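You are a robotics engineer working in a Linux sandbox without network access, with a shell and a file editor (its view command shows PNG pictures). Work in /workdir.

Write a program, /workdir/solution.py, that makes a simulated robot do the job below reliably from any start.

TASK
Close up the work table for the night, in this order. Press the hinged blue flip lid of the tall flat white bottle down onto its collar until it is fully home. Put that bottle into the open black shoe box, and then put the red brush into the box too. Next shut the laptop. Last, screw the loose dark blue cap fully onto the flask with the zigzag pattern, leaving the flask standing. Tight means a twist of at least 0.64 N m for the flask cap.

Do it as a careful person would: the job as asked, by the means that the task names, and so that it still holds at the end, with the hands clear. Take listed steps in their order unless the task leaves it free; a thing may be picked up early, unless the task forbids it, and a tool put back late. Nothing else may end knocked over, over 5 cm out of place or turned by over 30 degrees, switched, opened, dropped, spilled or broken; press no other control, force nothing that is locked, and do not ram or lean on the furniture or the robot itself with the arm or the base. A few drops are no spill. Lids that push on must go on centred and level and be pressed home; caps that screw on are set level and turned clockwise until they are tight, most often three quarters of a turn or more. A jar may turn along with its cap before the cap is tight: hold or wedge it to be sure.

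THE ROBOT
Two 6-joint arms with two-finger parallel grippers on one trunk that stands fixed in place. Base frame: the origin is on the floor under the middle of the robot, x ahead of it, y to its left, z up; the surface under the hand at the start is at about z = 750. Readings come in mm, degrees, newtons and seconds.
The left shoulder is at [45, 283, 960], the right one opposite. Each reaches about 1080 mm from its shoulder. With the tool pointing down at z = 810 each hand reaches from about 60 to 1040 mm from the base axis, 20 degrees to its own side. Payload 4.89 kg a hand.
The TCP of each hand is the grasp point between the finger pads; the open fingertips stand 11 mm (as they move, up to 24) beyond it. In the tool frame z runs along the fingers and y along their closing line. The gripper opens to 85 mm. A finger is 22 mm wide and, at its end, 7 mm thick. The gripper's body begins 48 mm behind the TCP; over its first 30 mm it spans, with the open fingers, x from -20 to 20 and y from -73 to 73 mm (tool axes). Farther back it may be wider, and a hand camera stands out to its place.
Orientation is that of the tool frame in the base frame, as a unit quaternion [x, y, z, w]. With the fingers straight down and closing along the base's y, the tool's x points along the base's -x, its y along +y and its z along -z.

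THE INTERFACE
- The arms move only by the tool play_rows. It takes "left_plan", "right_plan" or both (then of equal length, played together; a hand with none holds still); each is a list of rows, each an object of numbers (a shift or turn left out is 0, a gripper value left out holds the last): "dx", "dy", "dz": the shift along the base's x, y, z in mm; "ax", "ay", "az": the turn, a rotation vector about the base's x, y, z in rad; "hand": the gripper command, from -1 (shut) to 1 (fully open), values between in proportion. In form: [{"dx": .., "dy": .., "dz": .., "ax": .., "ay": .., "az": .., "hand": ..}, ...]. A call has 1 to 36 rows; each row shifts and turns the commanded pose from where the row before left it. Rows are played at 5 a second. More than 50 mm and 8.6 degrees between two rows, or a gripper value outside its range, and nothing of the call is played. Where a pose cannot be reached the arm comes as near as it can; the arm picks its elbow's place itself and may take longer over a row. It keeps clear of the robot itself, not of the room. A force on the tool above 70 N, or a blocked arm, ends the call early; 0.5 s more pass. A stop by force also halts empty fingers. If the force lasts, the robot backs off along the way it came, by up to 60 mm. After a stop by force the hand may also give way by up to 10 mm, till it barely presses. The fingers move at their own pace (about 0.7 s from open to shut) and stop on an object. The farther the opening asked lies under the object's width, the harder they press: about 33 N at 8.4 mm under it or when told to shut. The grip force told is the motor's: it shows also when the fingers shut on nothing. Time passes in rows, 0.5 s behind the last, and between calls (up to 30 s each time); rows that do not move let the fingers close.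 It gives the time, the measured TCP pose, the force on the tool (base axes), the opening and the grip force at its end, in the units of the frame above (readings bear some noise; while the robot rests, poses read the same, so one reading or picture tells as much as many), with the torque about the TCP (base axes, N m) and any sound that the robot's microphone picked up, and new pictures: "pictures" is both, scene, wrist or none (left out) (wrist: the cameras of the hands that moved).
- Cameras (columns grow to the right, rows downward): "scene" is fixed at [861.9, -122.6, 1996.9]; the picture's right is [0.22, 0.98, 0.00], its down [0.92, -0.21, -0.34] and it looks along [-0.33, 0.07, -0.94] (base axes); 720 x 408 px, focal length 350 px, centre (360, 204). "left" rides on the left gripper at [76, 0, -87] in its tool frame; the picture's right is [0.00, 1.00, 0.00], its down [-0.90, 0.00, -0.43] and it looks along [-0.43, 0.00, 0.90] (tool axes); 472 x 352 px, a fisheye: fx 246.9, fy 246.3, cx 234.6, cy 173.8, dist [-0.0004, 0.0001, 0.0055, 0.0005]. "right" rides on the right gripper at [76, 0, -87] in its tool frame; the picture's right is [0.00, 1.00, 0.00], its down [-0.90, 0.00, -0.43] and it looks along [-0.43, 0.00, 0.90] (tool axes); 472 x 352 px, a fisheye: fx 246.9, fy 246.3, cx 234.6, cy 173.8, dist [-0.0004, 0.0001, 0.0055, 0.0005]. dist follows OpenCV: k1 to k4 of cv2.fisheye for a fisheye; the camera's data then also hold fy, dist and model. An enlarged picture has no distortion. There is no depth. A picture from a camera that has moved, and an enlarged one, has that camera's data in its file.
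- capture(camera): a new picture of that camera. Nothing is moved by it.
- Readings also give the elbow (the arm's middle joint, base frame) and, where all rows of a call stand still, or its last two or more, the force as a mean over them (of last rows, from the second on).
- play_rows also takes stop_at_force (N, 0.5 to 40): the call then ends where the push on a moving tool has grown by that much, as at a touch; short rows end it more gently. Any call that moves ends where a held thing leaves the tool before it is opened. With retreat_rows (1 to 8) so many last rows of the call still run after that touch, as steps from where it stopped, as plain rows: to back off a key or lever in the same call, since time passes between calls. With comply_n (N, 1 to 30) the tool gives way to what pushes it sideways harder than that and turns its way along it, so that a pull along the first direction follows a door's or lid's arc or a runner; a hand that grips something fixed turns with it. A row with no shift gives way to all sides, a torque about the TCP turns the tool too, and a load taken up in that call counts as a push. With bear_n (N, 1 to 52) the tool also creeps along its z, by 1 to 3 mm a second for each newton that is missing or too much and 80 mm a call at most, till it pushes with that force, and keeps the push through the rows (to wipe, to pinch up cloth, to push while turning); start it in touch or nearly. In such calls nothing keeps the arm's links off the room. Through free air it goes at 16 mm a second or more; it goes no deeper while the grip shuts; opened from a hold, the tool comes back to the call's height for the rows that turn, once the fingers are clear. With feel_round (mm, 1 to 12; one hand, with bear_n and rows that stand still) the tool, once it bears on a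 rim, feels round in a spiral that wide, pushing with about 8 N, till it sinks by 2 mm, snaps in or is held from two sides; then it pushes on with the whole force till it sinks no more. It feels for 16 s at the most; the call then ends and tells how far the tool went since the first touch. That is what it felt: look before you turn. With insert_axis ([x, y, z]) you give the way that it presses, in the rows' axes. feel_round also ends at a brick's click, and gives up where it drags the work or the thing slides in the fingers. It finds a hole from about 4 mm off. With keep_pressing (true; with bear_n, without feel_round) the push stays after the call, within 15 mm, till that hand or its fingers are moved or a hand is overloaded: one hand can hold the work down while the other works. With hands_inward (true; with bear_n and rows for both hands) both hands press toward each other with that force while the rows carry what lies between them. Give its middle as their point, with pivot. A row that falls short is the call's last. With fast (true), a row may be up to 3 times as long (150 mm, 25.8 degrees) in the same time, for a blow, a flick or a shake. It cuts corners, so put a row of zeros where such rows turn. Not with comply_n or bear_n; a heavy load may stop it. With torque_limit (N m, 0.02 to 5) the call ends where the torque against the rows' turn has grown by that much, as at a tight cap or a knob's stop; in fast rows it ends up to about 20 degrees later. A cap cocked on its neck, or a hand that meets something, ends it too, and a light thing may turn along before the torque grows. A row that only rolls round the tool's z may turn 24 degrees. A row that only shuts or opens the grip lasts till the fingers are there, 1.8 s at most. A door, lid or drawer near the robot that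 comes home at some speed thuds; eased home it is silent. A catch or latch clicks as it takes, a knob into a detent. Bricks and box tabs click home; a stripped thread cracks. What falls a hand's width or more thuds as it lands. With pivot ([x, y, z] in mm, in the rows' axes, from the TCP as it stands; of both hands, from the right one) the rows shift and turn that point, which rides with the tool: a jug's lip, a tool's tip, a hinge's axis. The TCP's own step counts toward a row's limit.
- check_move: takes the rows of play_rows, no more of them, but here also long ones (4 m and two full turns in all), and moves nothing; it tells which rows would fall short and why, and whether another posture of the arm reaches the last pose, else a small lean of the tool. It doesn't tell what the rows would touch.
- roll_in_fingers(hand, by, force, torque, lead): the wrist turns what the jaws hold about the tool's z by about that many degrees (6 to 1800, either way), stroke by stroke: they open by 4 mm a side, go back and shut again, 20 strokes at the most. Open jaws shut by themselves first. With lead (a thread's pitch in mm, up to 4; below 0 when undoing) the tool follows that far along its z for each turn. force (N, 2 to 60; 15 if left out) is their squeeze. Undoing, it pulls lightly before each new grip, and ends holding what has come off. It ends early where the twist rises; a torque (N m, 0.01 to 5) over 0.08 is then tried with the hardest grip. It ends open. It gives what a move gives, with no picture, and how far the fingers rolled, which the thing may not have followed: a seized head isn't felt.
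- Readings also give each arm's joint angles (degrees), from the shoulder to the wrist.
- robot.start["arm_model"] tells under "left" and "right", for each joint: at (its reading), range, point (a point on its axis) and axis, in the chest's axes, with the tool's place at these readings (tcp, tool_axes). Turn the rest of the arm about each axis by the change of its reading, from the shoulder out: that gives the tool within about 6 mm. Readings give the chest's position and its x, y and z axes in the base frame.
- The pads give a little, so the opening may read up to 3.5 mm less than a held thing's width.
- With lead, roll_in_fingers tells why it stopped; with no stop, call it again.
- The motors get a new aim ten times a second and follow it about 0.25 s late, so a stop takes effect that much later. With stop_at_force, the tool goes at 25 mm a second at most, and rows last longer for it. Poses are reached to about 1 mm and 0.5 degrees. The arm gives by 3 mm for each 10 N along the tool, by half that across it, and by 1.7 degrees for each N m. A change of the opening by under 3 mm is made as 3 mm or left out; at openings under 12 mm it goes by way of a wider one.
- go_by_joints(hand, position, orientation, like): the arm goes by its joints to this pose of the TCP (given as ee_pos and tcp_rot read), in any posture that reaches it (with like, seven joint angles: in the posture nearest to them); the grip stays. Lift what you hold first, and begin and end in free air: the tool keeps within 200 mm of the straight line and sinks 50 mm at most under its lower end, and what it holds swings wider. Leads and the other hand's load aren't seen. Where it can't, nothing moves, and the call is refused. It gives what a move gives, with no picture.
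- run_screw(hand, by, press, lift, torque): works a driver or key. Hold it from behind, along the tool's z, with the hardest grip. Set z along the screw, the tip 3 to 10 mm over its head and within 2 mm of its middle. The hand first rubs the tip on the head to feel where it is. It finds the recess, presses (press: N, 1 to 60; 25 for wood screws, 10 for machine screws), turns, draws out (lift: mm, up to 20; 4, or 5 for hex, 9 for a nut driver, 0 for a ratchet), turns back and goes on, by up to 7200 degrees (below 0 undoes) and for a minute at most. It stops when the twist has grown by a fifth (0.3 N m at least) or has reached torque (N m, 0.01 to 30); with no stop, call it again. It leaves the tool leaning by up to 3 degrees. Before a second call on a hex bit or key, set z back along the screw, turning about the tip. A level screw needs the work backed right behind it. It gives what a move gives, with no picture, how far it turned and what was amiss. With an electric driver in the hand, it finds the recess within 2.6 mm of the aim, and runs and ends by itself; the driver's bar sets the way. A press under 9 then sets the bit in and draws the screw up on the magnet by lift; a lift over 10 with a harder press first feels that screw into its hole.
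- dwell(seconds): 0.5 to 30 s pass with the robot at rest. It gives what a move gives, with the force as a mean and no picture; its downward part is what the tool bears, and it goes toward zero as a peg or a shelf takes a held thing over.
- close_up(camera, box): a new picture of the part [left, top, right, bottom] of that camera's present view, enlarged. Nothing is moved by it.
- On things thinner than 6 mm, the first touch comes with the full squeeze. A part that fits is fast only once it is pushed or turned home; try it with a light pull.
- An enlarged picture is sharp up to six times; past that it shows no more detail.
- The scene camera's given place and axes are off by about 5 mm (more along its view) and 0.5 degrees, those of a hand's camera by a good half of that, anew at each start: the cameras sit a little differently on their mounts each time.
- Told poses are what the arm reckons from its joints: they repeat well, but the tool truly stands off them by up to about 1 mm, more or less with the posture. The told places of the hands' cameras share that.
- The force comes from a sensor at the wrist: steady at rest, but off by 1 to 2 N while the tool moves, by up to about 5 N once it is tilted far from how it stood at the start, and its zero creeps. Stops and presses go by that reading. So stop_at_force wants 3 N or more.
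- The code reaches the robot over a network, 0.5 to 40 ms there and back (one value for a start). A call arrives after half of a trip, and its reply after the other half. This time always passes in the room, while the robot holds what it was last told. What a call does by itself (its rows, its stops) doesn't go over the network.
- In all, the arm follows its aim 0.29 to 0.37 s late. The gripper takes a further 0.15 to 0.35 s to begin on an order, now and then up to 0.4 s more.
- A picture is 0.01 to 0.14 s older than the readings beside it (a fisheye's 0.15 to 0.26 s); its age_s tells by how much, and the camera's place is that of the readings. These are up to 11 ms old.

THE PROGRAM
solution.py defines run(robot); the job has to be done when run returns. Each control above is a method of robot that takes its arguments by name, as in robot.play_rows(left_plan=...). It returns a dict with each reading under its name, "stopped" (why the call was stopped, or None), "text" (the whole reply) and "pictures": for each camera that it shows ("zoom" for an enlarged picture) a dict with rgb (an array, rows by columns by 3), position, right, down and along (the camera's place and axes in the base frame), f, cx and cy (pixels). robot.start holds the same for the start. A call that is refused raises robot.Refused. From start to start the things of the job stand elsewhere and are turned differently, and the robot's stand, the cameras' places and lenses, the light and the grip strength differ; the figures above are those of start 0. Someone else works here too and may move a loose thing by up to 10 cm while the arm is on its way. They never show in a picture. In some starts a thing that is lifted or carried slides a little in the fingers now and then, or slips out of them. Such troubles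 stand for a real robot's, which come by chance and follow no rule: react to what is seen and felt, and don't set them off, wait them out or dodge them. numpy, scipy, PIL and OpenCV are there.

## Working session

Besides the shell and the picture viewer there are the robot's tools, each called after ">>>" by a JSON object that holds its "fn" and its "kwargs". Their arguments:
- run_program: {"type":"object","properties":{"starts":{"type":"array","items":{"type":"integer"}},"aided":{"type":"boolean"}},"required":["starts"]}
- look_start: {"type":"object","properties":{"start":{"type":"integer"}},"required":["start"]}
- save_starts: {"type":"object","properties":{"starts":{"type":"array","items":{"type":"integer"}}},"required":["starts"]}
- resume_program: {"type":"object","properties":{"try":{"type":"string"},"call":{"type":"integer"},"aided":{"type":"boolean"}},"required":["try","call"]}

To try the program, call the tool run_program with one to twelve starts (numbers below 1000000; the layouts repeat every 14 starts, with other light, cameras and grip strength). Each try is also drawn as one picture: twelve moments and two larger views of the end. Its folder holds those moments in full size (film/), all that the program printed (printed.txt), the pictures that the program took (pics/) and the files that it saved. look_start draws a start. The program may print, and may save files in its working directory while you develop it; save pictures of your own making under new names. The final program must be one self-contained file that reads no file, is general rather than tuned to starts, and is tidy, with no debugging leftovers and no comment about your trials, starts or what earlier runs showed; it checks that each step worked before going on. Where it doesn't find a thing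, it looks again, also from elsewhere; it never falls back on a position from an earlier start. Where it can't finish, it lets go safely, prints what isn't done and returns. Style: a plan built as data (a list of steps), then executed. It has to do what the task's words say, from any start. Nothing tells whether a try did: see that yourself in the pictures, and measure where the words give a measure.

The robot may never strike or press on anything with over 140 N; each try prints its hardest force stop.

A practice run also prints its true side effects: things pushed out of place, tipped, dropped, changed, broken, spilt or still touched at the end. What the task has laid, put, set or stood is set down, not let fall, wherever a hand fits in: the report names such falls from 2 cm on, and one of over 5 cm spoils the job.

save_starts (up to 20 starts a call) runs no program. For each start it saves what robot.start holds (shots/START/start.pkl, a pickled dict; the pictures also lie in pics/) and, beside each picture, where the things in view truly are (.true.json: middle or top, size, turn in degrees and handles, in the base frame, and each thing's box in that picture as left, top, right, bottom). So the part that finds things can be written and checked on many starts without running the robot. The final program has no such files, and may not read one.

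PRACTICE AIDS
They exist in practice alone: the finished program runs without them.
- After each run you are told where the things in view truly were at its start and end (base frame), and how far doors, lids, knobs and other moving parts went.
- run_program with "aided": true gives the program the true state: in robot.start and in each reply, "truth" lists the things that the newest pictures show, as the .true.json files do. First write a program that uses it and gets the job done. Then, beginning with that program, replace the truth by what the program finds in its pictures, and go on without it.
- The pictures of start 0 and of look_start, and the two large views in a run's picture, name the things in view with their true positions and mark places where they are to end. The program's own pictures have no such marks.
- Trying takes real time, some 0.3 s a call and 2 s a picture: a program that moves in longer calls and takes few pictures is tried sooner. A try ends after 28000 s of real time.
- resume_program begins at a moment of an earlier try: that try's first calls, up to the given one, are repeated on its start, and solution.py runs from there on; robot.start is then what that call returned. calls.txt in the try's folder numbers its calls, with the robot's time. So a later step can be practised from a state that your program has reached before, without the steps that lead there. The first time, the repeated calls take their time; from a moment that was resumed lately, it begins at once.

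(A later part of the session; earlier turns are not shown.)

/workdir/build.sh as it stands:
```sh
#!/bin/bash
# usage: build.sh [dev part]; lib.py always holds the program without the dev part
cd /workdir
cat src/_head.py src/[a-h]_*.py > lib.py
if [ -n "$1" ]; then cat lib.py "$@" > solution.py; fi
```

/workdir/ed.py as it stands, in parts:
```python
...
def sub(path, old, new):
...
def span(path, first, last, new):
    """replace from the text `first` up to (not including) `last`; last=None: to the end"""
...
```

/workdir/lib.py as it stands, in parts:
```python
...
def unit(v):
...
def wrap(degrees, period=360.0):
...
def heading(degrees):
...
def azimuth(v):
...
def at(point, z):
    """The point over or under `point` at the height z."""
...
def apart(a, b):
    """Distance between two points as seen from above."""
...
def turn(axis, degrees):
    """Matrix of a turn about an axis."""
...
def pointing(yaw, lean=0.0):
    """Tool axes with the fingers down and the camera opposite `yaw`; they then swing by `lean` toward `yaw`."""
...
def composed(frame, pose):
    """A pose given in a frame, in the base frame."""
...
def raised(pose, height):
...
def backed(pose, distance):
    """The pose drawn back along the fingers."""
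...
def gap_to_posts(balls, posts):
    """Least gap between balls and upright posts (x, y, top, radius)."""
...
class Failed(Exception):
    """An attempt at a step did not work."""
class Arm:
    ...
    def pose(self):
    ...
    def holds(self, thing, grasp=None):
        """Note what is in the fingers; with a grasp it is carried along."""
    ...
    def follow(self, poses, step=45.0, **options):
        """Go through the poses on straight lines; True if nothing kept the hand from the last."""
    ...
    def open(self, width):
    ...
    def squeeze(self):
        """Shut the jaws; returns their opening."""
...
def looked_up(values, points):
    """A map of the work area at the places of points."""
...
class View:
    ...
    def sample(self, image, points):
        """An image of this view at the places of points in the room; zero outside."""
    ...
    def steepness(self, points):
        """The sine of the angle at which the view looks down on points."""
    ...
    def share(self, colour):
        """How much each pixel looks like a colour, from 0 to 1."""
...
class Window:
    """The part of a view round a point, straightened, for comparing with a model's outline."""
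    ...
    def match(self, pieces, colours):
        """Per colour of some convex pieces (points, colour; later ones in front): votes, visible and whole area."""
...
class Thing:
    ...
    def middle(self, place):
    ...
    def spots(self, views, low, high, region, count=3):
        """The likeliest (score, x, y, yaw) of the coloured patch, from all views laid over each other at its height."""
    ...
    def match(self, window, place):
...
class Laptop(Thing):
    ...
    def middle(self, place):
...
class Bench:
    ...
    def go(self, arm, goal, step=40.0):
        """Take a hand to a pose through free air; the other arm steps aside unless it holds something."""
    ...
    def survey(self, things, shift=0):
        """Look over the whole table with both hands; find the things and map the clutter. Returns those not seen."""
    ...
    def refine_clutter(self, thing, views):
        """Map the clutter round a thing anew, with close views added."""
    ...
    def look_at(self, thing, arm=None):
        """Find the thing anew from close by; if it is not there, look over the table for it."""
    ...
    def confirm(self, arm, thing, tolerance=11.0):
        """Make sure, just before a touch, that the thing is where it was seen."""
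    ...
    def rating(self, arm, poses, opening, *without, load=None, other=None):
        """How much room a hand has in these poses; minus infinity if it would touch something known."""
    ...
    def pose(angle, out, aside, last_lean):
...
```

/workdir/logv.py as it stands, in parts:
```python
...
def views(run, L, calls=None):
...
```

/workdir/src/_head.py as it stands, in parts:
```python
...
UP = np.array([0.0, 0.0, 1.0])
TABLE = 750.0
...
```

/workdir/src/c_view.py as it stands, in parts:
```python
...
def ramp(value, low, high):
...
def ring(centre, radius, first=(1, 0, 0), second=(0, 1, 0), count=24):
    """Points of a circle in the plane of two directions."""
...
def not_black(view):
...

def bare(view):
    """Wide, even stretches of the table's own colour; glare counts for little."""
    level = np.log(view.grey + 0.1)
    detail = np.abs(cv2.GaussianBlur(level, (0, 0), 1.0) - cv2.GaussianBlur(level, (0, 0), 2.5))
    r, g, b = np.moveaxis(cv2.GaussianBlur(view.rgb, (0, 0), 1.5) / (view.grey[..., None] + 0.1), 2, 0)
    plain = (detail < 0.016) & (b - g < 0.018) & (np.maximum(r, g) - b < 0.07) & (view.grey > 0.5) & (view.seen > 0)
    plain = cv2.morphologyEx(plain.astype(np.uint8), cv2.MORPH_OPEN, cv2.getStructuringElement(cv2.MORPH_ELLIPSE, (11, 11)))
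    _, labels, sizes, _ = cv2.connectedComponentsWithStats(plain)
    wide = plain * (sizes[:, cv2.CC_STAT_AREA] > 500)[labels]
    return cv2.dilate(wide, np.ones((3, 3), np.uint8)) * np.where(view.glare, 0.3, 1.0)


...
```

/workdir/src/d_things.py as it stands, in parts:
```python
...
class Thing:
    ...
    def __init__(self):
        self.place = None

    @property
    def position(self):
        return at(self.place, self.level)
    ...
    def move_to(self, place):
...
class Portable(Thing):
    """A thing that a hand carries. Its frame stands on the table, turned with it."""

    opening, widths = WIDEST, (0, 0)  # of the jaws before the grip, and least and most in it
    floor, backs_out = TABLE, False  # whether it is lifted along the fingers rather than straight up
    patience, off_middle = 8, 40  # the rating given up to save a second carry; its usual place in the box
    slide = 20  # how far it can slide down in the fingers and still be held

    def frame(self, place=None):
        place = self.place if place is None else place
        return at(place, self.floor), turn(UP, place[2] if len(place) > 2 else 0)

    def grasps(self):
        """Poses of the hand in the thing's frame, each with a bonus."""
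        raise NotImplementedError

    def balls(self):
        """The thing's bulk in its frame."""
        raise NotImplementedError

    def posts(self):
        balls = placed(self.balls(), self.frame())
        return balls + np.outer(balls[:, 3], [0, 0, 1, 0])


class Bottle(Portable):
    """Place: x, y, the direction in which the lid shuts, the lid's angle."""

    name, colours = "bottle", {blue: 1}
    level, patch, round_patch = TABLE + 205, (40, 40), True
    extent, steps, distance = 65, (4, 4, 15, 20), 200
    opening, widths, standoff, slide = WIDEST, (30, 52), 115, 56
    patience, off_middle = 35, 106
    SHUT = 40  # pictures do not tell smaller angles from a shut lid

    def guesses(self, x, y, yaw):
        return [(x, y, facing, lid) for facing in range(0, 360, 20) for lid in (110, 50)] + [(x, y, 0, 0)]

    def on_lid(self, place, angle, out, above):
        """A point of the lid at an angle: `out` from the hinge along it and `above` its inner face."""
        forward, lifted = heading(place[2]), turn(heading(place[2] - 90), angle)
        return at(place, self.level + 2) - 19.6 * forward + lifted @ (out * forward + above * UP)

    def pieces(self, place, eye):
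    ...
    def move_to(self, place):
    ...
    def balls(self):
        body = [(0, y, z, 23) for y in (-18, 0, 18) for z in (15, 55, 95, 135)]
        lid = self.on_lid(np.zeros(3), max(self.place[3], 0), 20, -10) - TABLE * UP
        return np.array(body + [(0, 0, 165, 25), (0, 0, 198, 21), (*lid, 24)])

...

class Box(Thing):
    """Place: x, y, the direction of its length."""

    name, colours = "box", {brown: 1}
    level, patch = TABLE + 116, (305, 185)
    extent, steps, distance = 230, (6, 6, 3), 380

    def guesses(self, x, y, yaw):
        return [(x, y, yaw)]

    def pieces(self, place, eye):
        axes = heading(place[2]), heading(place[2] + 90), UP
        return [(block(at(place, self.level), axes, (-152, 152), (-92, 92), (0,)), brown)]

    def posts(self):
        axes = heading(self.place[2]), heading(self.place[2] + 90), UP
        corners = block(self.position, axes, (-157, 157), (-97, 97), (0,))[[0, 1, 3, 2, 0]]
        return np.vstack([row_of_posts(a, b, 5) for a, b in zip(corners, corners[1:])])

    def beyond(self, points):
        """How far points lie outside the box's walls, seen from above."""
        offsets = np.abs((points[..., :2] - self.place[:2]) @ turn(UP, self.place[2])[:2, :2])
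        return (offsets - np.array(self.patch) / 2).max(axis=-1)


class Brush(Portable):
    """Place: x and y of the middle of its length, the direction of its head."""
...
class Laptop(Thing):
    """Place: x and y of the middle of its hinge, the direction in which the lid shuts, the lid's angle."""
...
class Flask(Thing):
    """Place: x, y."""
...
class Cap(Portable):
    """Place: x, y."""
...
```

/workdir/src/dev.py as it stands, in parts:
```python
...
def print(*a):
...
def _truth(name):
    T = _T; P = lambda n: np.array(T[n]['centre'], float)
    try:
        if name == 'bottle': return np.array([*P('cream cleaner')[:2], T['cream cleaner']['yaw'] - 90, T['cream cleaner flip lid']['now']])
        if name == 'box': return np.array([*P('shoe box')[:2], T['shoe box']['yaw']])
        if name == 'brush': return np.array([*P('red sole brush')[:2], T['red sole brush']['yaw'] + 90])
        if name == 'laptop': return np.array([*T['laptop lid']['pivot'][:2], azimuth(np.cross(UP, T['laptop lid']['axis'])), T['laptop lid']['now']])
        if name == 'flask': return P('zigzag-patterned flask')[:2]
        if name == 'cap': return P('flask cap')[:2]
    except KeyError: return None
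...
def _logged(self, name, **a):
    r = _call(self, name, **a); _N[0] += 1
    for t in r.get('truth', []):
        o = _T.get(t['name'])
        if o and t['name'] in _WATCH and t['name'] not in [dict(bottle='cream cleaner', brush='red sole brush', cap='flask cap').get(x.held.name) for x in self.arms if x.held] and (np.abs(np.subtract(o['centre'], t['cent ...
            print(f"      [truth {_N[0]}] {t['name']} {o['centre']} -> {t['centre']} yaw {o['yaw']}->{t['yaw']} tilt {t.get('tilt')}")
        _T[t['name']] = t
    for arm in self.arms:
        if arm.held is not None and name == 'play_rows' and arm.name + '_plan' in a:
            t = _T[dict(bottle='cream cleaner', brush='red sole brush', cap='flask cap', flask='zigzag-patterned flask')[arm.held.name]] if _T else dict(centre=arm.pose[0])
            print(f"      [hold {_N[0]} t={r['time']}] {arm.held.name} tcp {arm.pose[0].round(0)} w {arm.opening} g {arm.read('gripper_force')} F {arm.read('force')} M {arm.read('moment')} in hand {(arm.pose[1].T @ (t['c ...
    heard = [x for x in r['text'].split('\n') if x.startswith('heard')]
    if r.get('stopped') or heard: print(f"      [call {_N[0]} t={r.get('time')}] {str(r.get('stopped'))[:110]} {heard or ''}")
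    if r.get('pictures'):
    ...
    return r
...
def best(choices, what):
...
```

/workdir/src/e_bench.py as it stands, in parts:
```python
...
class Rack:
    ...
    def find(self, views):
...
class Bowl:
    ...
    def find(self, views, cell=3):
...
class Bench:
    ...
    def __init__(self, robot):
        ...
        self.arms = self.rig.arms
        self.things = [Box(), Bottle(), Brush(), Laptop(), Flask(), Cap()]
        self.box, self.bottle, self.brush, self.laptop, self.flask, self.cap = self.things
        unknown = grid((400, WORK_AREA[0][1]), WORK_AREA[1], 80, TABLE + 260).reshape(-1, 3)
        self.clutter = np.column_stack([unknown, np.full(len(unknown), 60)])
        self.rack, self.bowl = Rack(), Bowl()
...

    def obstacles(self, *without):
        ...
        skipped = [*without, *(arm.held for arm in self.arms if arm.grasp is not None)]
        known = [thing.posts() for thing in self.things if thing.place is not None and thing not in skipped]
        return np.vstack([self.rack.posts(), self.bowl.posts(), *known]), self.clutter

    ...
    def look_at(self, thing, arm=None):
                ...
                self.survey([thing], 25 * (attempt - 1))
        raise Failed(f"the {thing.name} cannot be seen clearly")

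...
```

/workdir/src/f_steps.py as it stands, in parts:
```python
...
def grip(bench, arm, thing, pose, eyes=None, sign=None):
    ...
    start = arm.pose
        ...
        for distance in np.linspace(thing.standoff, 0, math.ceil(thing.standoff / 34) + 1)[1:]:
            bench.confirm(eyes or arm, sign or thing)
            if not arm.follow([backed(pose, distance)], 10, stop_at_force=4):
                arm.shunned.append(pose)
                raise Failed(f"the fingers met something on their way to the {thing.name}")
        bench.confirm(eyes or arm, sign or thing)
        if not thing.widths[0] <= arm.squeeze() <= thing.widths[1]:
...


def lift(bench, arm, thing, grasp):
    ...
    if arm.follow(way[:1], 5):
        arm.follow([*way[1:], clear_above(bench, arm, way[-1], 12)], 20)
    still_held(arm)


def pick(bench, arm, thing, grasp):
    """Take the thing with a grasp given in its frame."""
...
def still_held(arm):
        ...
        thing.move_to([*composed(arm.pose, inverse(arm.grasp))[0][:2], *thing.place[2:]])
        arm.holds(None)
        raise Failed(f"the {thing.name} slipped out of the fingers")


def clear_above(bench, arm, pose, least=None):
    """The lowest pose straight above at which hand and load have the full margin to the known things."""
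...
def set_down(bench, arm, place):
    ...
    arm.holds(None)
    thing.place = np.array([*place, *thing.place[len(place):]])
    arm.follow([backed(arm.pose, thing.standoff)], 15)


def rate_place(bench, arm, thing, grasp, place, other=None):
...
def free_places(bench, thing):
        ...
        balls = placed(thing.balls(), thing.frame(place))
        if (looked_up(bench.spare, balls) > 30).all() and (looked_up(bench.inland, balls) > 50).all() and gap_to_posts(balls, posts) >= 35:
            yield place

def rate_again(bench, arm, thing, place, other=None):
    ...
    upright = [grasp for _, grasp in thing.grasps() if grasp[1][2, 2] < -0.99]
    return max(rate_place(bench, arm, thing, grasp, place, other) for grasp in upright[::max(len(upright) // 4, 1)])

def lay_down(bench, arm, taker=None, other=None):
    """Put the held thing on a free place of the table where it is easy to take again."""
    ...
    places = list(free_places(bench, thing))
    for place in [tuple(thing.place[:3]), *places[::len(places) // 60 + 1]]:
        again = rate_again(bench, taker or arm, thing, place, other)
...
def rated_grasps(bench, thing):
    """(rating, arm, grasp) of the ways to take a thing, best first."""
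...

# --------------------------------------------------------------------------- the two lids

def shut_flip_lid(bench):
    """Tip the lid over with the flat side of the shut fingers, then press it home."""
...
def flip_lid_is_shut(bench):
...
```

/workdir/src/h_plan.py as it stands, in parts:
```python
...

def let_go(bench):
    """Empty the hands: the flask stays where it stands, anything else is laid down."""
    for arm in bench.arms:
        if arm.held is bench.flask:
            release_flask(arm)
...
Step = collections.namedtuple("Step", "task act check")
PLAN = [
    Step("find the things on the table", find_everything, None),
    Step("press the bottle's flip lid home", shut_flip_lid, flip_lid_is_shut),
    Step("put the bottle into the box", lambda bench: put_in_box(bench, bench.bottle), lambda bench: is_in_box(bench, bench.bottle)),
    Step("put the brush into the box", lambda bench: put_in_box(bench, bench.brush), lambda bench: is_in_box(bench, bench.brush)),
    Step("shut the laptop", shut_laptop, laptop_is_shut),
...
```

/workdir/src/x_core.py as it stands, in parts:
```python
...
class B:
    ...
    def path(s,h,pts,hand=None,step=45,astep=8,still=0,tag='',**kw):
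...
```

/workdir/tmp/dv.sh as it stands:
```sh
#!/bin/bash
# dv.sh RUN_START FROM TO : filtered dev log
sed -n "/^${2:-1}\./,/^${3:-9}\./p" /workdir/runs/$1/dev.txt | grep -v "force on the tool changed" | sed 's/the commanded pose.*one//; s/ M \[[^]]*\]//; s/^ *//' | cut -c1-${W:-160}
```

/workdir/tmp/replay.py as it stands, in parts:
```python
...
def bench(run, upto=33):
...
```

View /workdir/tmp/m.png

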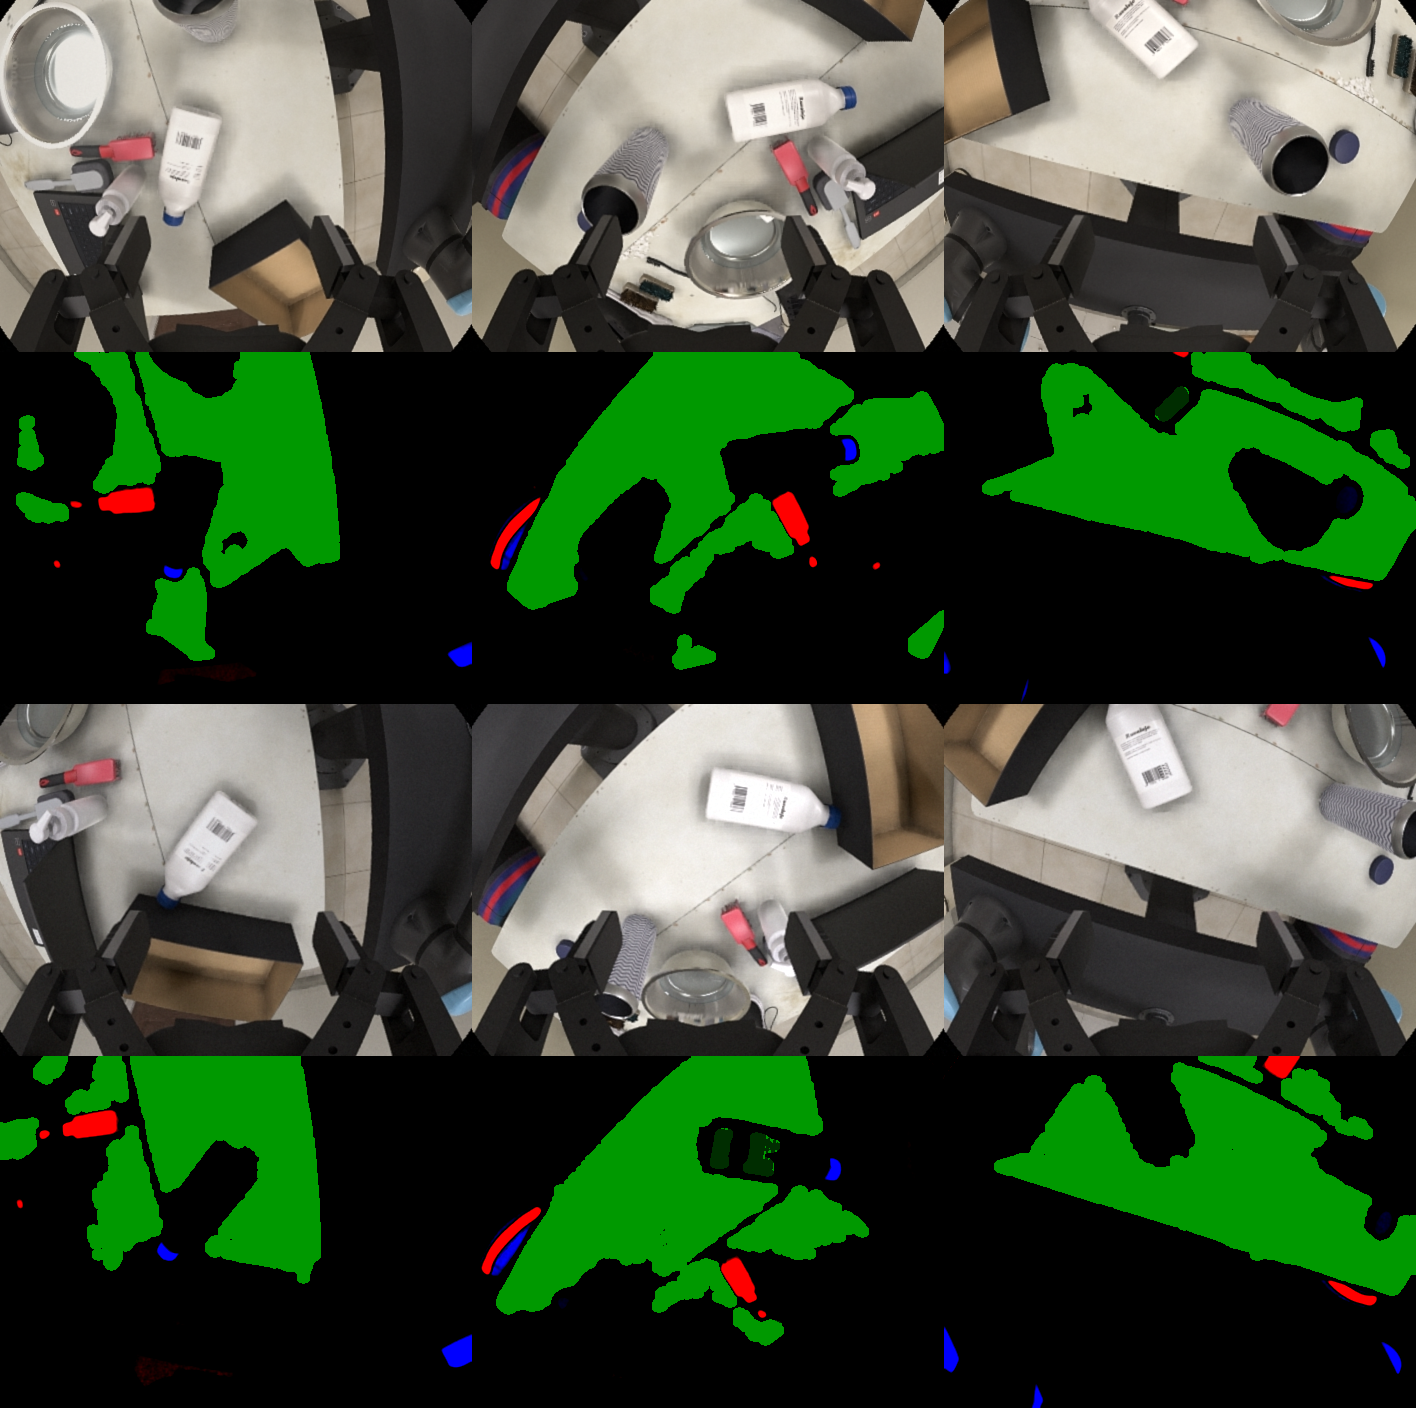

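```bash
cd /workdir && cat > tmp/t50.py <<'E'
import sys; sys.path.insert(0,"/workdir/tmp")
from replay import *
cols=[]
for run,a in (('022_start32',[126,129]),('022_start40',[112,115]),('021_start1',[6]),('021_start4',[6]),('022_start38',[6])):
    for v in logv.views(run,L,a if len(a)>1 else range(34)):
        c=np.array(v.T['cream cleaner']['centre'],float)
        if len(a)==1 and not (abs(v.pose[0][0]-640)<5 and v.pose[0][1]>0): continue
        w=L.Window(v,c,150,200); im=v.sample(v.rgb,w.points); r,g,b=np.moveaxis(cv2.GaussianBlur(im,(0,0),1.2),2,0); gr=(r+g+b)/3
        f=lambda x:cv2.applyColorMap(np.uint8(np.clip(x*255,0,255)),cv2.COLORMAP_JET)
        cols.append(np.vstack([np.uint8(np.clip(im[...,::-1]*200,0,255)),f(((r+b)/2-g)/(gr+.1)*10+.3),f((b-g)/(gr+.1)*10+.3),f(gr-.4)]))
cv2.imwrite('tmp/m.png',np.hstack(cols))
E
python3 tmp/t50.py
```

```text
(no output)
```

View /workdir/tmp/m.png

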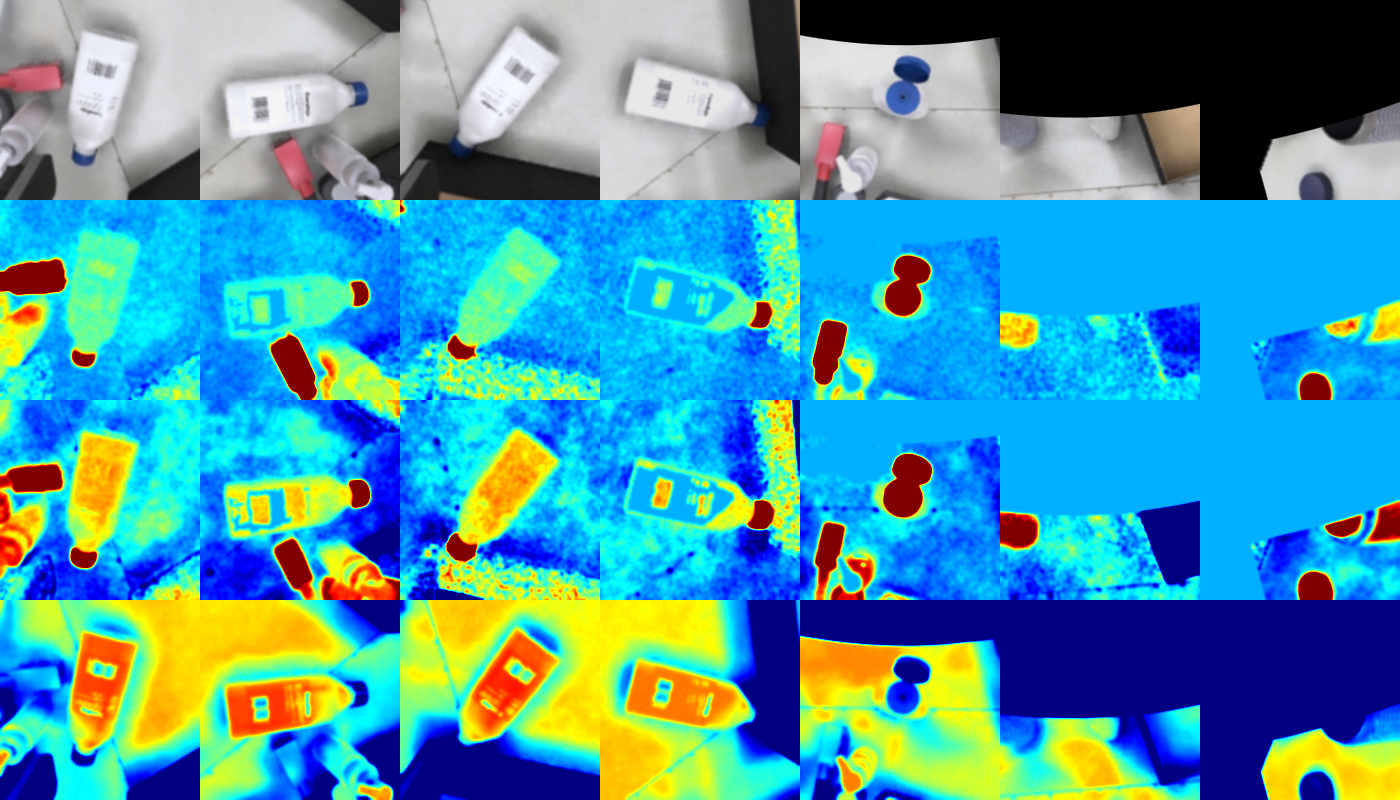

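```bash
cd /workdir && python3 - <<'E'
from ed import *
sub('c_view.py','''def bare(view):''','''def milky(view):
    """The bottle's white and its print, both a shade bluer than the table."""
    _, g, b = np.moveaxis(view.rgb, 2, 0)
    return np.maximum(ramp((b - g) / (view.grey + 0.1), 0.01, 0.03) * not_black(view), view.glare)


def bare(view):''')
sub('d_things.py','''    slide = 20  # how far it can slide down in the fingers and still be held
''','''    slide, least_lift = 20, 12  # how far it can slide down in the fingers and still be held; how far it is lifted at first
''')
sub('d_things.py','''        self.place = None

    @property
    def position''','''        self.place, self.lost = None, False

    @property
    def position''')
sub('d_things.py','''    def grasps(self):
        """Poses of the hand in the thing's frame, each with a bonus."""''','''    def put_at(self, place):
        self.place = np.array([*place, *self.place[len(place):]])

    def grasps(self):
        """Poses of the hand in the thing's frame, each with a bonus."""''')
sub('d_things.py','''class Box(Thing):
    """Place: x, y, the direction of its length."""
''','''class FallenBottle(Portable):
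    """The bottle on one of its flat faces; it is set down upright. Place: x and y of its middle, the direction of its lid."""

    name, colours = "fallen bottle", {blue: 1, milky: 1}
    level, patch, round_patch = TABLE + 30, (36, 36), True
    extent, steps, distance = 150, (4, 4, 3), 280
    widths, slide, least_lift = (70, 83), 40, 115

    def __init__(self, upright):
        super().__init__()
        self.upright = upright

    def guesses(self, x, y, yaw):
        return [(*(np.array([x, y, 0]) - 101 * heading(way))[:2], way) for way in range(0, 360, 10)]

    def lying(self, place):
        return at(place, TABLE + 23) - 100 * heading(place[2]), turn(UP, place[2]) @ turn([0, 1, 0], 90)

    def frame(self, place=None):
        return self.lying(self.place) if place is None else super().frame(place)

    def put_at(self, place):
        self.place, self.upright.place = None, np.array([*place, 0])

    def pieces(self, place, eye):
        body = [ring(np.array([0, y, z]), 23) for y in (-17, 17) for z in (0, 138)] + [ring(187 * UP, 17.5)]
        collar = [ring(z * UP, 19.6) for z in (188, 214)]
        origin, axes = self.lying(place)
        return [(origin + np.vstack(points) @ axes.T, colour) for points, colour in ((body, milky), (collar, blue))]

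    def grasps(self):
        """Across the whole width by the middle of its weight, slantwise so that the hand can also hold it upright."""
        return [(-0.1 * lean, (np.array([-4.0, 0, 100]), rot)) for lean in (55, 68) for rot in (pointing(0, lean), pointing(180, -lean))]

    def balls(self):
        return np.array(Bottle.BODY, float)


class Box(Thing):
    """Place: x, y, the direction of its length."""
''')
sub('d_things.py','''    SHUT = 40  # pictures do not tell smaller angles from a shut lid
''','''    SHUT = 40  # pictures do not tell smaller angles from a shut lid
    BODY = [(0, y, z, 23) for y in (-18, 0, 18) for z in (15, 55, 95, 135)] + [(0, 0, 165, 25), (0, 0, 198, 21)]
''')
sub('d_things.py','''        body = [(0, y, z, 23) for y in (-18, 0, 18) for z in (15, 55, 95, 135)]
        lid''','''        lid''')
sub('d_things.py','''np.array(body + [(0, 0, 165, 25), (0, 0, 198, 21), (*lid, 24)])''','''np.array([*self.BODY, (*lid, 24)])''')
sub('f_steps.py','''    thing.place = np.array([*place, *thing.place[len(place):]])
''','''    thing.put_at(place)
''')
sub('f_steps.py','clear_above(bench, arm, way[-1], 12)','clear_above(bench, arm, way[-1], thing.least_lift)')
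sub('f_steps.py','''        arm.holds(None)
        raise Failed(f"the {thing.name} slipped''','''        thing.lost = True
        arm.holds(None)
        raise Failed(f"the {thing.name} slipped''')
sub('f_steps.py','''for grasp in upright[::max(len(upright) // 4, 1)])''','''for grasp in upright[::max(len(upright) // 4, 1)]), default=0)''')
sub('f_steps.py','''    return max(rate_place(bench, arm, thing, grasp, place, other) for''','''    return max((rate_place(bench, arm, thing, grasp, place, other) for''')
sub('e_bench.py','''        self.things = [Box(), Bottle(), Brush(), Laptop(), Flask(), Cap()]
        self.box, self.bottle, self.brush, self.laptop, self.flask, self.cap = self.things
''','''        self.things = [Box(), Bottle(), Brush(), Laptop(), Flask(), Cap()]
        self.box, self.bottle, self.brush, self.laptop, self.flask, self.cap = self.things
        self.fallen = FallenBottle(self.bottle)
''')
sub('e_bench.py','''for thing in self.things if thing.place is not None and thing not in skipped]''','''for thing in (*self.things, self.fallen) if thing.place is not None and thing not in skipped]''')
sub('e_bench.py','''        raise Failed(f"the {thing.name} cannot be seen clearly")''','''        thing.lost = True
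        raise Failed(f"the {thing.name} cannot be seen clearly")''')
sub('dev.py',"""        if name == 'box':""","""        if name == 'fallen bottle': return np.array([*P('cream cleaner')[:2] - 2.5 * unit(P('cream cleaner flip lid') - P('cream cleaner'))[:2], azimuth(P('cream cleaner flip lid') - P('cream cleaner'))])
        if name == 'box':""")
E
sed -i "s/dict(bottle='cream cleaner', /dict({'fallen bottle': 'cream cleaner'}, box='shoe box', bottle='cream cleaner', /g" src/dev.py
./build.sh; cat > tmp/t51.py <<'E'
import sys; sys.path.insert(0,"/workdir/tmp")
from replay import *
for run,a,sv in (('022_start32',range(124,133),range(142,173)),('022_start40',range(110,119),range(128,159))):
    b,vs=bench(run); f=b.fallen
    T=[v for v in vs if v.n in a][0].T; P=lambda n:np.array(T[n]['centre'],float); d=L.unit(P('cream cleaner flip lid')-P('cream cleaner'))
    t=np.array([*(P('cream cleaner')-2.5*d)[:2],L.azimuth(d)])
    for name,calls,reg in (('survey',sv,b.on_table_or_box),('close',a,None),('first',range(34),b.on_table_or_box)):
        ok=f.find([v for v in vs if v.n in calls],reg); e=f.place-t
        print(run,name,ok,round(f.quality,2),'along %.1f across %.1f deg %.1f'%(e[:2]@d[:2],e[:2]@[-d[1],d[0]],L.wrap(e[2])))
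E
python3 tmp/t51.py
```

```text
Traceback (most recent call last):
  File "/workdir/tmp/t51.py", line 8, in <module>
    ok=f.find([v for v in vs if v.n in calls],reg); e=f.place-t
                                                      ~~~~~~~^~
TypeError: unsupported operand type(s) for -: 'NoneType' and 'float'
```

```bash
cd /workdir && cat > tmp/t52.py <<'E'
import sys; sys.path.insert(0,"/workdir/tmp")
from replay import *
for run,a,sv in (('022_start32',range(124,133),range(142,173)),('022_start40',range(110,119),range(128,159))):
    b,vs=bench(run); f=b.fallen
    T=[v for v in vs if v.n in a][0].T; print(T['cream cleaner flip lid']['centre'])
    V=[v for v in vs if v.n in sv]
    c=np.array(T['cream cleaner flip lid']['centre'],float)
    print([(round(float(v.sample(v.seen,c[None,None])[0,0]),1),round(float(v.steepness(c)),2),round(float(v.sample(v.share(L.blue),L.ring(c,10)).mean()),2)) for v in V])
    print(f.spots(V,*L.WORK_AREA,b.on_table_or_box))
E
python3 tmp/t52.py
```

```text
[604.0, 223.0, 773.0]
[(1.0, 0.82, 0.53), (1.0, 0.85, 0.73), (1.0, 0.98, 0.65), (1.0, 0.96, 0.59), (1.0, 0.96, 0.51), (1.0, 0.57, 0.11), (1.0, 0.72, 0.58), (1.0, 0.8, 0.76), (1.0, 0.79, 0.25), (1.0, 0.63, 0.48)]
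[(np.float32(0.6707351), np.float64(600.7999999999994), np.float64(212.80000000000587), 0)]
[562.0, 270.0, 773.0]
[(1.0, 0.87, 0.48), (1.0, 0.86, 0.88), (1.0, 0.96, 0.78), (1.0, 0.93, 0.23), (1.0, 0.98, 0.4), (1.0, 0.55, 0.34), (1.0, 0.71, 0.42), (1.0, 0.76, 0.76), (1.0, 0.75, 0.99), (1.0, 0.61, 0.62)]
[(np.float32(0.6496634), np.float64(561.1999999999994), np.float64(263.2000000000062), 0)]
```

```bash
cd /workdir && python3 - <<'E'
from ed import *
sub('d_things.py','extent, steps, distance = 150, (4, 4, 3), 280','extent, steps, distance = 215, (4, 4, 3), 280')
E
./build.sh; sed -i 's/ok=f.find(\(.*\)); e=/ok=f.find(\1); print(f.quality); f.place=t+5 if f.place is None else f.place; e=/' tmp/t51.py; python3 tmp/t51.py
```

```text
0.2946940249619209
022_start32 survey False 0.29 along 6.9 across -1.6 deg 5.0
-0.24647136142601123
022_start32 close False -0.25 along 6.9 across -1.6 deg 5.0
0.0
022_start32 first False 0.0 along 6.9 across -1.6 deg 5.0
0.0330239633380197
022_start40 survey False 0.03 along 7.1 across 0.5 deg 5.0
-0.16051730188272142
022_start40 close False -0.16 along 7.1 across 0.5 deg 5.0
0.0
022_start40 first False 0.0 along 7.1 across 0.5 deg 5.0
```

```bash
cd /workdir && cat > tmp/t52.py <<'E'
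import sys; sys.path.insert(0,"/workdir/tmp")
from replay import *
ims=[]
for run,a,sv in (('022_start32',range(124,133),range(142,173)),('022_start40',range(110,119),range(128,159))):
    b,vs=bench(run); f=b.fallen
    T=[v for v in vs if v.n in a][0].T; P=lambda n:np.array(T[n]['centre'],float); d=L.unit(P('cream cleaner flip lid')-P('cream cleaner'))
    t=np.array([*(P('cream cleaner')-2.5*d)[:2],L.azimuth(d)])
    for v in [v for v in vs if v.n in a][:2]:
        w=L.Window(v,f.middle(t),130,340); im=np.uint8(np.clip(v.sample(v.rgb,w.points)[...,::-1]*200,0,255)).copy()
        sh=np.uint8(255*np.dstack([v.sample(v.share(L.blue),w.points),v.sample(v.share(L.milky),w.points)*.6,0*im[...,0]]))
        for pts,c in f.pieces(t,None):
            loc=(pts-v.origin)@w.axes.T; px=loc[:,:2]/loc[:,2:]*w.scale+(w.size-1)/2
            for i in (im,sh): cv2.polylines(i,[cv2.convexHull(px.round().astype(np.int32))],True,(0,0,255))
        ims.append(np.vstack([im,sh])); print(f.match(w,t))
cv2.imwrite('tmp/m.png',np.hstack(ims))
E
python3 tmp/t52.py
```

```text
[[ -854.9  2176.   2176. ]
 [14307.1 22505.  22505. ]]
[[ -255.4  2234.   2234. ]
 [15089.5 22562.  22562. ]]
[[ -563.8  2220.   2220. ]
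 [17042.4 22714.  22714. ]]
[[ -283.3  2227.   2227. ]
 [19307.  22733.  22733. ]]
```

View /workdir/tmp/m.png

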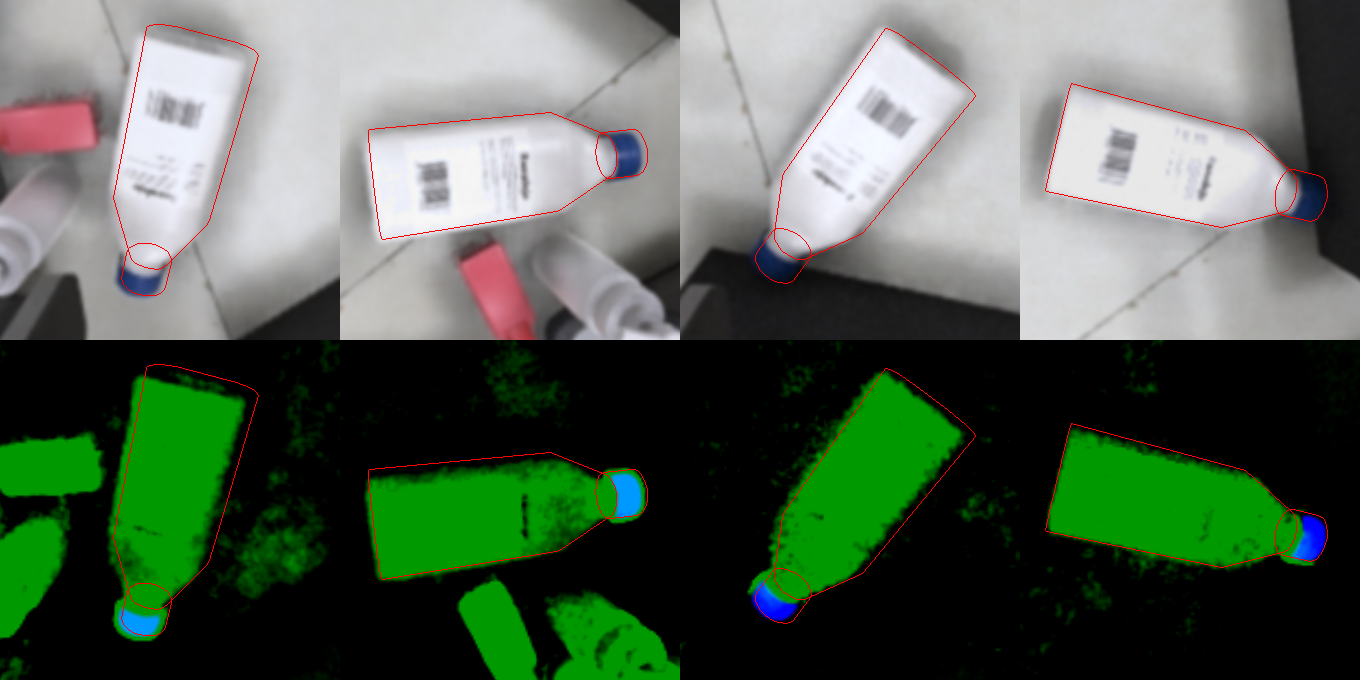

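```bash
cd /workdir && python3 - <<'E'
from ed import *
span('d_things.py','''        body = [ring(np.array([0, y, z]), 23)''','''    def grasps(self):
        """Across the whole''','''        body = np.vstack([ring(np.array([0, y, z]), 22) for y in (-17, 17) for z in (2, 138)] + [ring(191 * UP, 17.5)])
        collar = np.vstack([ring(z * UP, 19.6) for z in (192, 214)])
        origin, axes = self.lying(place)
        pieces = [(origin + body[body[:, 0] < 3] @ axes.T, milky), (origin + collar @ axes.T, blue)]
        return pieces if (eye - origin) @ axes[:, 2] > 192 else pieces[::-1]

''')
E
./build.sh; python3 tmp/t51.py
```

```text
0.4431663325428051
022_start32 survey True 0.44 along -1.5 across -4.5 deg 2.0
0.1699312197707467
022_start32 close False 0.17 along -1.5 across -4.5 deg 2.0
0.0
022_start32 first False 0.0 along -1.5 across -4.5 deg 2.0
0.4395684206620646
022_start40 survey True 0.44 along 1.1 across -3.9 deg 0.4
0.41314664298674736
022_start40 close True 0.41 along 1.5 across -2.9 deg 0.0
0.0
022_start40 first False 0.0 along 1.5 across -2.9 deg 0.0
```

```bash
cd /workdir && python3 - <<'E'
from ed import *
sub('d_things.py','ring(z * UP, 19.6) for z in (192, 214)','ring(z * UP, 17.5) for z in (194, 212)')
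sub('d_things.py','''    extent, steps, distance = 215, (4, 4, 3), 280
    widths, slide, least_lift = (70, 83), 40, 115
''','''    extent, steps, distance = 215, (4, 4, 3), 280
    enough = 0.25
    widths, slide, least_lift = (70, 83), 40, 115
''')
sub('d_things.py','''    extent, steps, distance = 230, (6, 6, 3), 380
''','''    extent, steps, distance = 230, (6, 6, 3), 380
    home = None  # its place before a fall of the bottle, until it is back there
''')
sub('d_things.py','''    def beyond(self, points):
        """How far points lie outside the box's walls, seen from above."""
        offsets = np.abs((points[..., :2] - self.place[:2]) @ turn(UP, self.place[2])[:2, :2])
''','''    def beyond(self, points, place=None):
        """How far points lie outside the box's walls, seen from above."""
        place = self.place if place is None else place
        offsets = np.abs((points[..., :2] - place[:2]) @ turn(UP, place[2])[:2, :2])
''')
sub('f_steps.py','''            bench.confirm(eyes or arm, sign or thing)
            if not arm.follow([backed(pose, distance)]''','''            bench.confirm(eyes or arm, sign or thing)
            if distance == 0 and thing is bench.fallen:  # the jaws hardly pass it, so their tips centre it first
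                arm.squeeze()
                arm.open(thing.opening)
            if not arm.follow([backed(pose, distance)]''')
sub('f_steps.py','''        if (looked_up(bench.spare, balls) > 30).all() and (looked_up(bench.inland, balls) > 50).all() and gap_to_posts(balls, posts) >= 35:
            yield place''','''        roomy = (looked_up(bench.spare, balls) > 30) & (looked_up(bench.inland, balls) > 50) & (bench.box.beyond(balls, bench.box.home) > 50)
        if roomy.all() and gap_to_posts(balls, posts) >= 35:
            yield place''')
sub('f_steps.py','''    for place in [tuple(thing.place[:3]), *places[::len(places) // 60 + 1]]:''','''    for place in [tuple(thing.place[:3])] * (thing is not bench.fallen) + places[::len(places) // 60 + 1]:''')
sub('f_steps.py','''# --------------------------------------------------------------------------- the two lids
''','''def slide_box(bench, place):
    """Pinch one of the box's walls and slide it to a place."""
    box, choices = bench.box, []
    frames = [(at(each, TABLE), turn(UP, each[2])) for each in np.linspace(box.place, place, 7)]
    for arm, (x, y), flip in itertools.product(bench.arms, ((0, 91), (0, -91), (151, 0), (-151, 0)), (0, 180)):
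        poses = [composed(frame, (np.array([x, y, 112.0]), pointing(flip + 90 * bool(x)))) for frame in frames]
        choices.append((bench.rating(arm, [raised(poses[0], 80), *poses], 40, box), arm, poses))
    arm, poses = best(choices, "grip the box")
    bench.go(arm, raised(poses[0], 80))
    arm.open(40)
    try:
        if not arm.follow(poses[:1], 10, stop_at_force=4):
            raise Failed("the fingers met something on their way to the box's wall")
        arm.squeeze()
        arm.follow(poses[1:], 5, stop_at_force=15)
        box.move_to(place)
    finally:
        arm.open(40)
        arm.shift(80 * UP, 15)


def undo_fall(bench):
    """Find the lost bottle, stand it up if it lies, and slide the box back if the bottle has pushed it."""
    bottle, fallen, box = bench.bottle, bench.fallen, bench.box
    box.home, fallen.place = box.place if box.home is None else box.home, None
    for shift in (0, 30, 60):
        missing = bench.survey([box, bottle, bench.brush, fallen], shift)
        if bottle not in missing or fallen not in missing:
            break
    else:
        raise Failed("the bottle cannot be found")
    if bottle in missing:
        bottle.place = None
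        bench.refine_clutter(fallen, bench.look_at(fallen))
        arm, grasp = best(rated_grasps(bench, fallen), "take the fallen bottle")
        pick(bench, arm, fallen, grasp)
        lay_down(bench, arm)
    fallen.place = None
    for _ in range(3):
        bench.look_at(box)
        turned = wrap(box.home[2] - box.place[2], 180)
        if apart(box.home, box.place) < 25 and abs(turned) < 12:
            break
        slide_box(bench, [*box.home[:2], box.place[2] + turned])
    box.home, bottle.lost = None, False
    if not flip_lid_is_shut(bench):
        shut_flip_lid(bench)


# --------------------------------------------------------------------------- the two lids
''')
sub('h_plan.py','''            let_go(bench)
''','''            let_go(bench)
            if bench.bottle.lost and step is not PLAN[-1]:
                undo_fall(bench)
''')
E
cat > tmp/x1.py <<'E'

def _f(bench):
    bench.survey([t for t in bench.things if t is not bench.bottle])
    bench.bottle.place = np.array([*bench.arms[0].pose[0][:2], 0, 0]); bench.bottle.lost = True
    bench.box.place = np.array(BOX0, float)
ATTEMPTS = 3
PLAN[0] = Step('f', _f, None)
STEPS = [PLAN[2], PLAN[-1]]
E
echo "BOX0=[429,289,103]" >> tmp/x1.py
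./build.sh src/dev.py tmp/resume.py tmp/x1.py; python3 tmp/t51.py | grep -v "^[-0]"
```

```text
(no output)
```

>>> {"fn": "resume_program", "kwargs": {"try": "022_start32", "call": 106, "aided": true}}

```text
start 32: the program ran to its end; ended at 361 s after 115 calls; force stops 0; side effects: shoe box was pushed out of place; foam bottle pump was pressed out of turn; picture: runs/030_start32/film.png
truly, at the start (base frame, mm): cream cleaner flip lid middle [431.0, 109.0, 974.0], turned to 110.0 degrees (shut 0.0, open 150.0); cream cleaner middle [431.0, 79.0, 853.0], turned -1.0 degrees; shoe box middle [429.0, 289.0, 808.0], turned 103.0 degrees; red sole brush middle [676.0, 59.0, 770.0], turned 78.0 degrees; laptop lid middle [728.0, 318.0, 866.0], turned to 111.0 degrees (shut 0.0, open 111.0); zigzag-patterned flask middle [436.0, -89.0, 850.0], turned -26.0 degrees; foam cleaner pump middle [646.0, 127.0, 908.0], slid to -0.0 (shut 0.0, open 13.0); pump collar middle [650.0, 129.0, 823.0], turned -60.0 degrees
truly, at the end (base frame, mm): cream cleaner flip lid middle [604.0, 223.0, 773.0], turned to 0.0 degrees (shut 0.0, open 150.0); cream cleaner middle [547.0, 132.0, 773.0], turned 148.0 degrees; shoe box middle [409.0, 431.0, 808.0], turned 115.0 degrees; red sole brush middle [676.0, 59.0, 770.0], turned 78.0 degrees; laptop lid middle [728.0, 318.0, 866.0], turned to 111.0 degrees (shut 0.0, open 111.0); zigzag-patterned flask middle [436.0, -89.0, 850.0], turned -26.0 degrees
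truly, parts that move: cream cleaner flip lid turns from 0 (shut) to 150 (open) degrees: 110 at the start, -0 to 110 on the way, 0 at the end; laptop lid turns from 0 (shut) to 111 (open) degrees: 111 at the start, 111 to 111 on the way, 111 at the end; foam cleaner pump slides from 0 (shut) to 13 (open) mm: -0 at the start, -0 to 13 on the way, -0 at the end; tongue of the black right trainer turns from 0 (shut) to 50 (open) degrees: -0 at the start, -0 to -0 on the way, -0 at the end; tongue of the black left trainer turns from 0 (shut) to 50 (open) degrees: -0 at the start, -0 to -0 on the way, -0 at the end; laptop esc key slides from 0 (shut) to 2 (open) mm: -0 at the start, -0 to -0 on the way, -0 at the end; laptop f one key slides from 0 (shut) to 2 (open) mm: -0 at the start, -0 to -0 on the way, -0 at the end; laptop grave key slides from 0 (shut) to 2 (open) mm: -0 at the start, -0 to -0 on the way, -0 at the end
1. f
2. put the bottle into the box
  there is no room to take the fallen bottle
  the left arm was stopped on its way
  the left arm was stopped on its way
Not done: put the bottle into the box
```

```bash
cd /workdir && W=220 tmp/dv.sh 030_start32 1 9 | head -50; grep -n "" runs/030_start32/calls.txt | sed -n '205,225p' | cut -c1-200
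```

```text
1. f
[find 31] box 10v True q0.97 [412. 425. 115.] err [ 2.7 -5.6 -0.4]
[find 31] brush 10v True q0.76 [678.  60. 172.] err [2.2 0.7 4.4]
[find 31] laptop 10v True q0.88 [766. 297. -15. 111.] err [ -2.7 -10.    0.3  -0. ]
[find 31] flask 10v True q0.89 [436. -91.] err [-0.1 -1.6]
[find 31] cap 10v True q0.88 [ 451. -298.] err [0.9 1.7]
2. put the bottle into the box
[find 62] box 10v True q0.97 [411. 426. 114.] err [ 2.3 -5.2 -0.6]
[find 62] bottle 10v False q0.00 [307. 695.   0.   0.] 
[find 62] brush 10v True q0.75 [678.  59. 172.] err [2.5 0.3 4.1]
[find 62] fallen bottle 10v True q0.64 [549. 127.  59.] err [ 3.6 -3.3  1.4]
[find 71] fallen bottle 3v True q0.66 [549. 131.  59.] err [3.8 1.2 1.1]
[best] take the fallen bottle: -inf of 0/0 [] []
there is no room to take the fallen bottle
[find 102] box 10v True q0.97 [411. 426. 115.] err [ 2.4 -5.4 -0.1]
[find 102] bottle 10v False q0.00 None 
[find 102] brush 10v True q0.76 [678.  60. 172.] err [2.4 0.7 4.3]
[find 102] fallen bottle 10v True q0.66 [550. 127.  59.] err [ 3.8 -3.3  1.2]
[find 112] fallen bottle 3v True q0.66 [548. 130.  59.] err [ 2.7 -0.3  0.8]
[best] take the fallen bottle: -94 of 4/4 ['left'] [68]
[truth 113] pump collar [650.0, 129.0, 823.0] -> [656.0, 139.0, 825.0] yaw -60.0->-58.0 tilt 9
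the left arm was stopped on its way
the left arm was stopped on its way
Not done: put the bottle into the box
cpu 23
205:205 322.7 s capture
206:206 325.1 s play_rows
207:207 326.1 s dwell
208:208 326.1 s capture
209:209 333.5 s play_rows
210:210 338.3 s play_rows
211:211 339.3 s dwell
212:212 339.3 s capture
213:213 343.6 s play_rows
214:214 344.6 s dwell
215:215 344.6 s capture
216:216 348.8 s play_rows
217:217 349.8 s dwell
218:218 349.8 s capture
219:219 353.6 s play_rows
220:220 358.3 s play_rows
221:221 361.1 s play_rows
```

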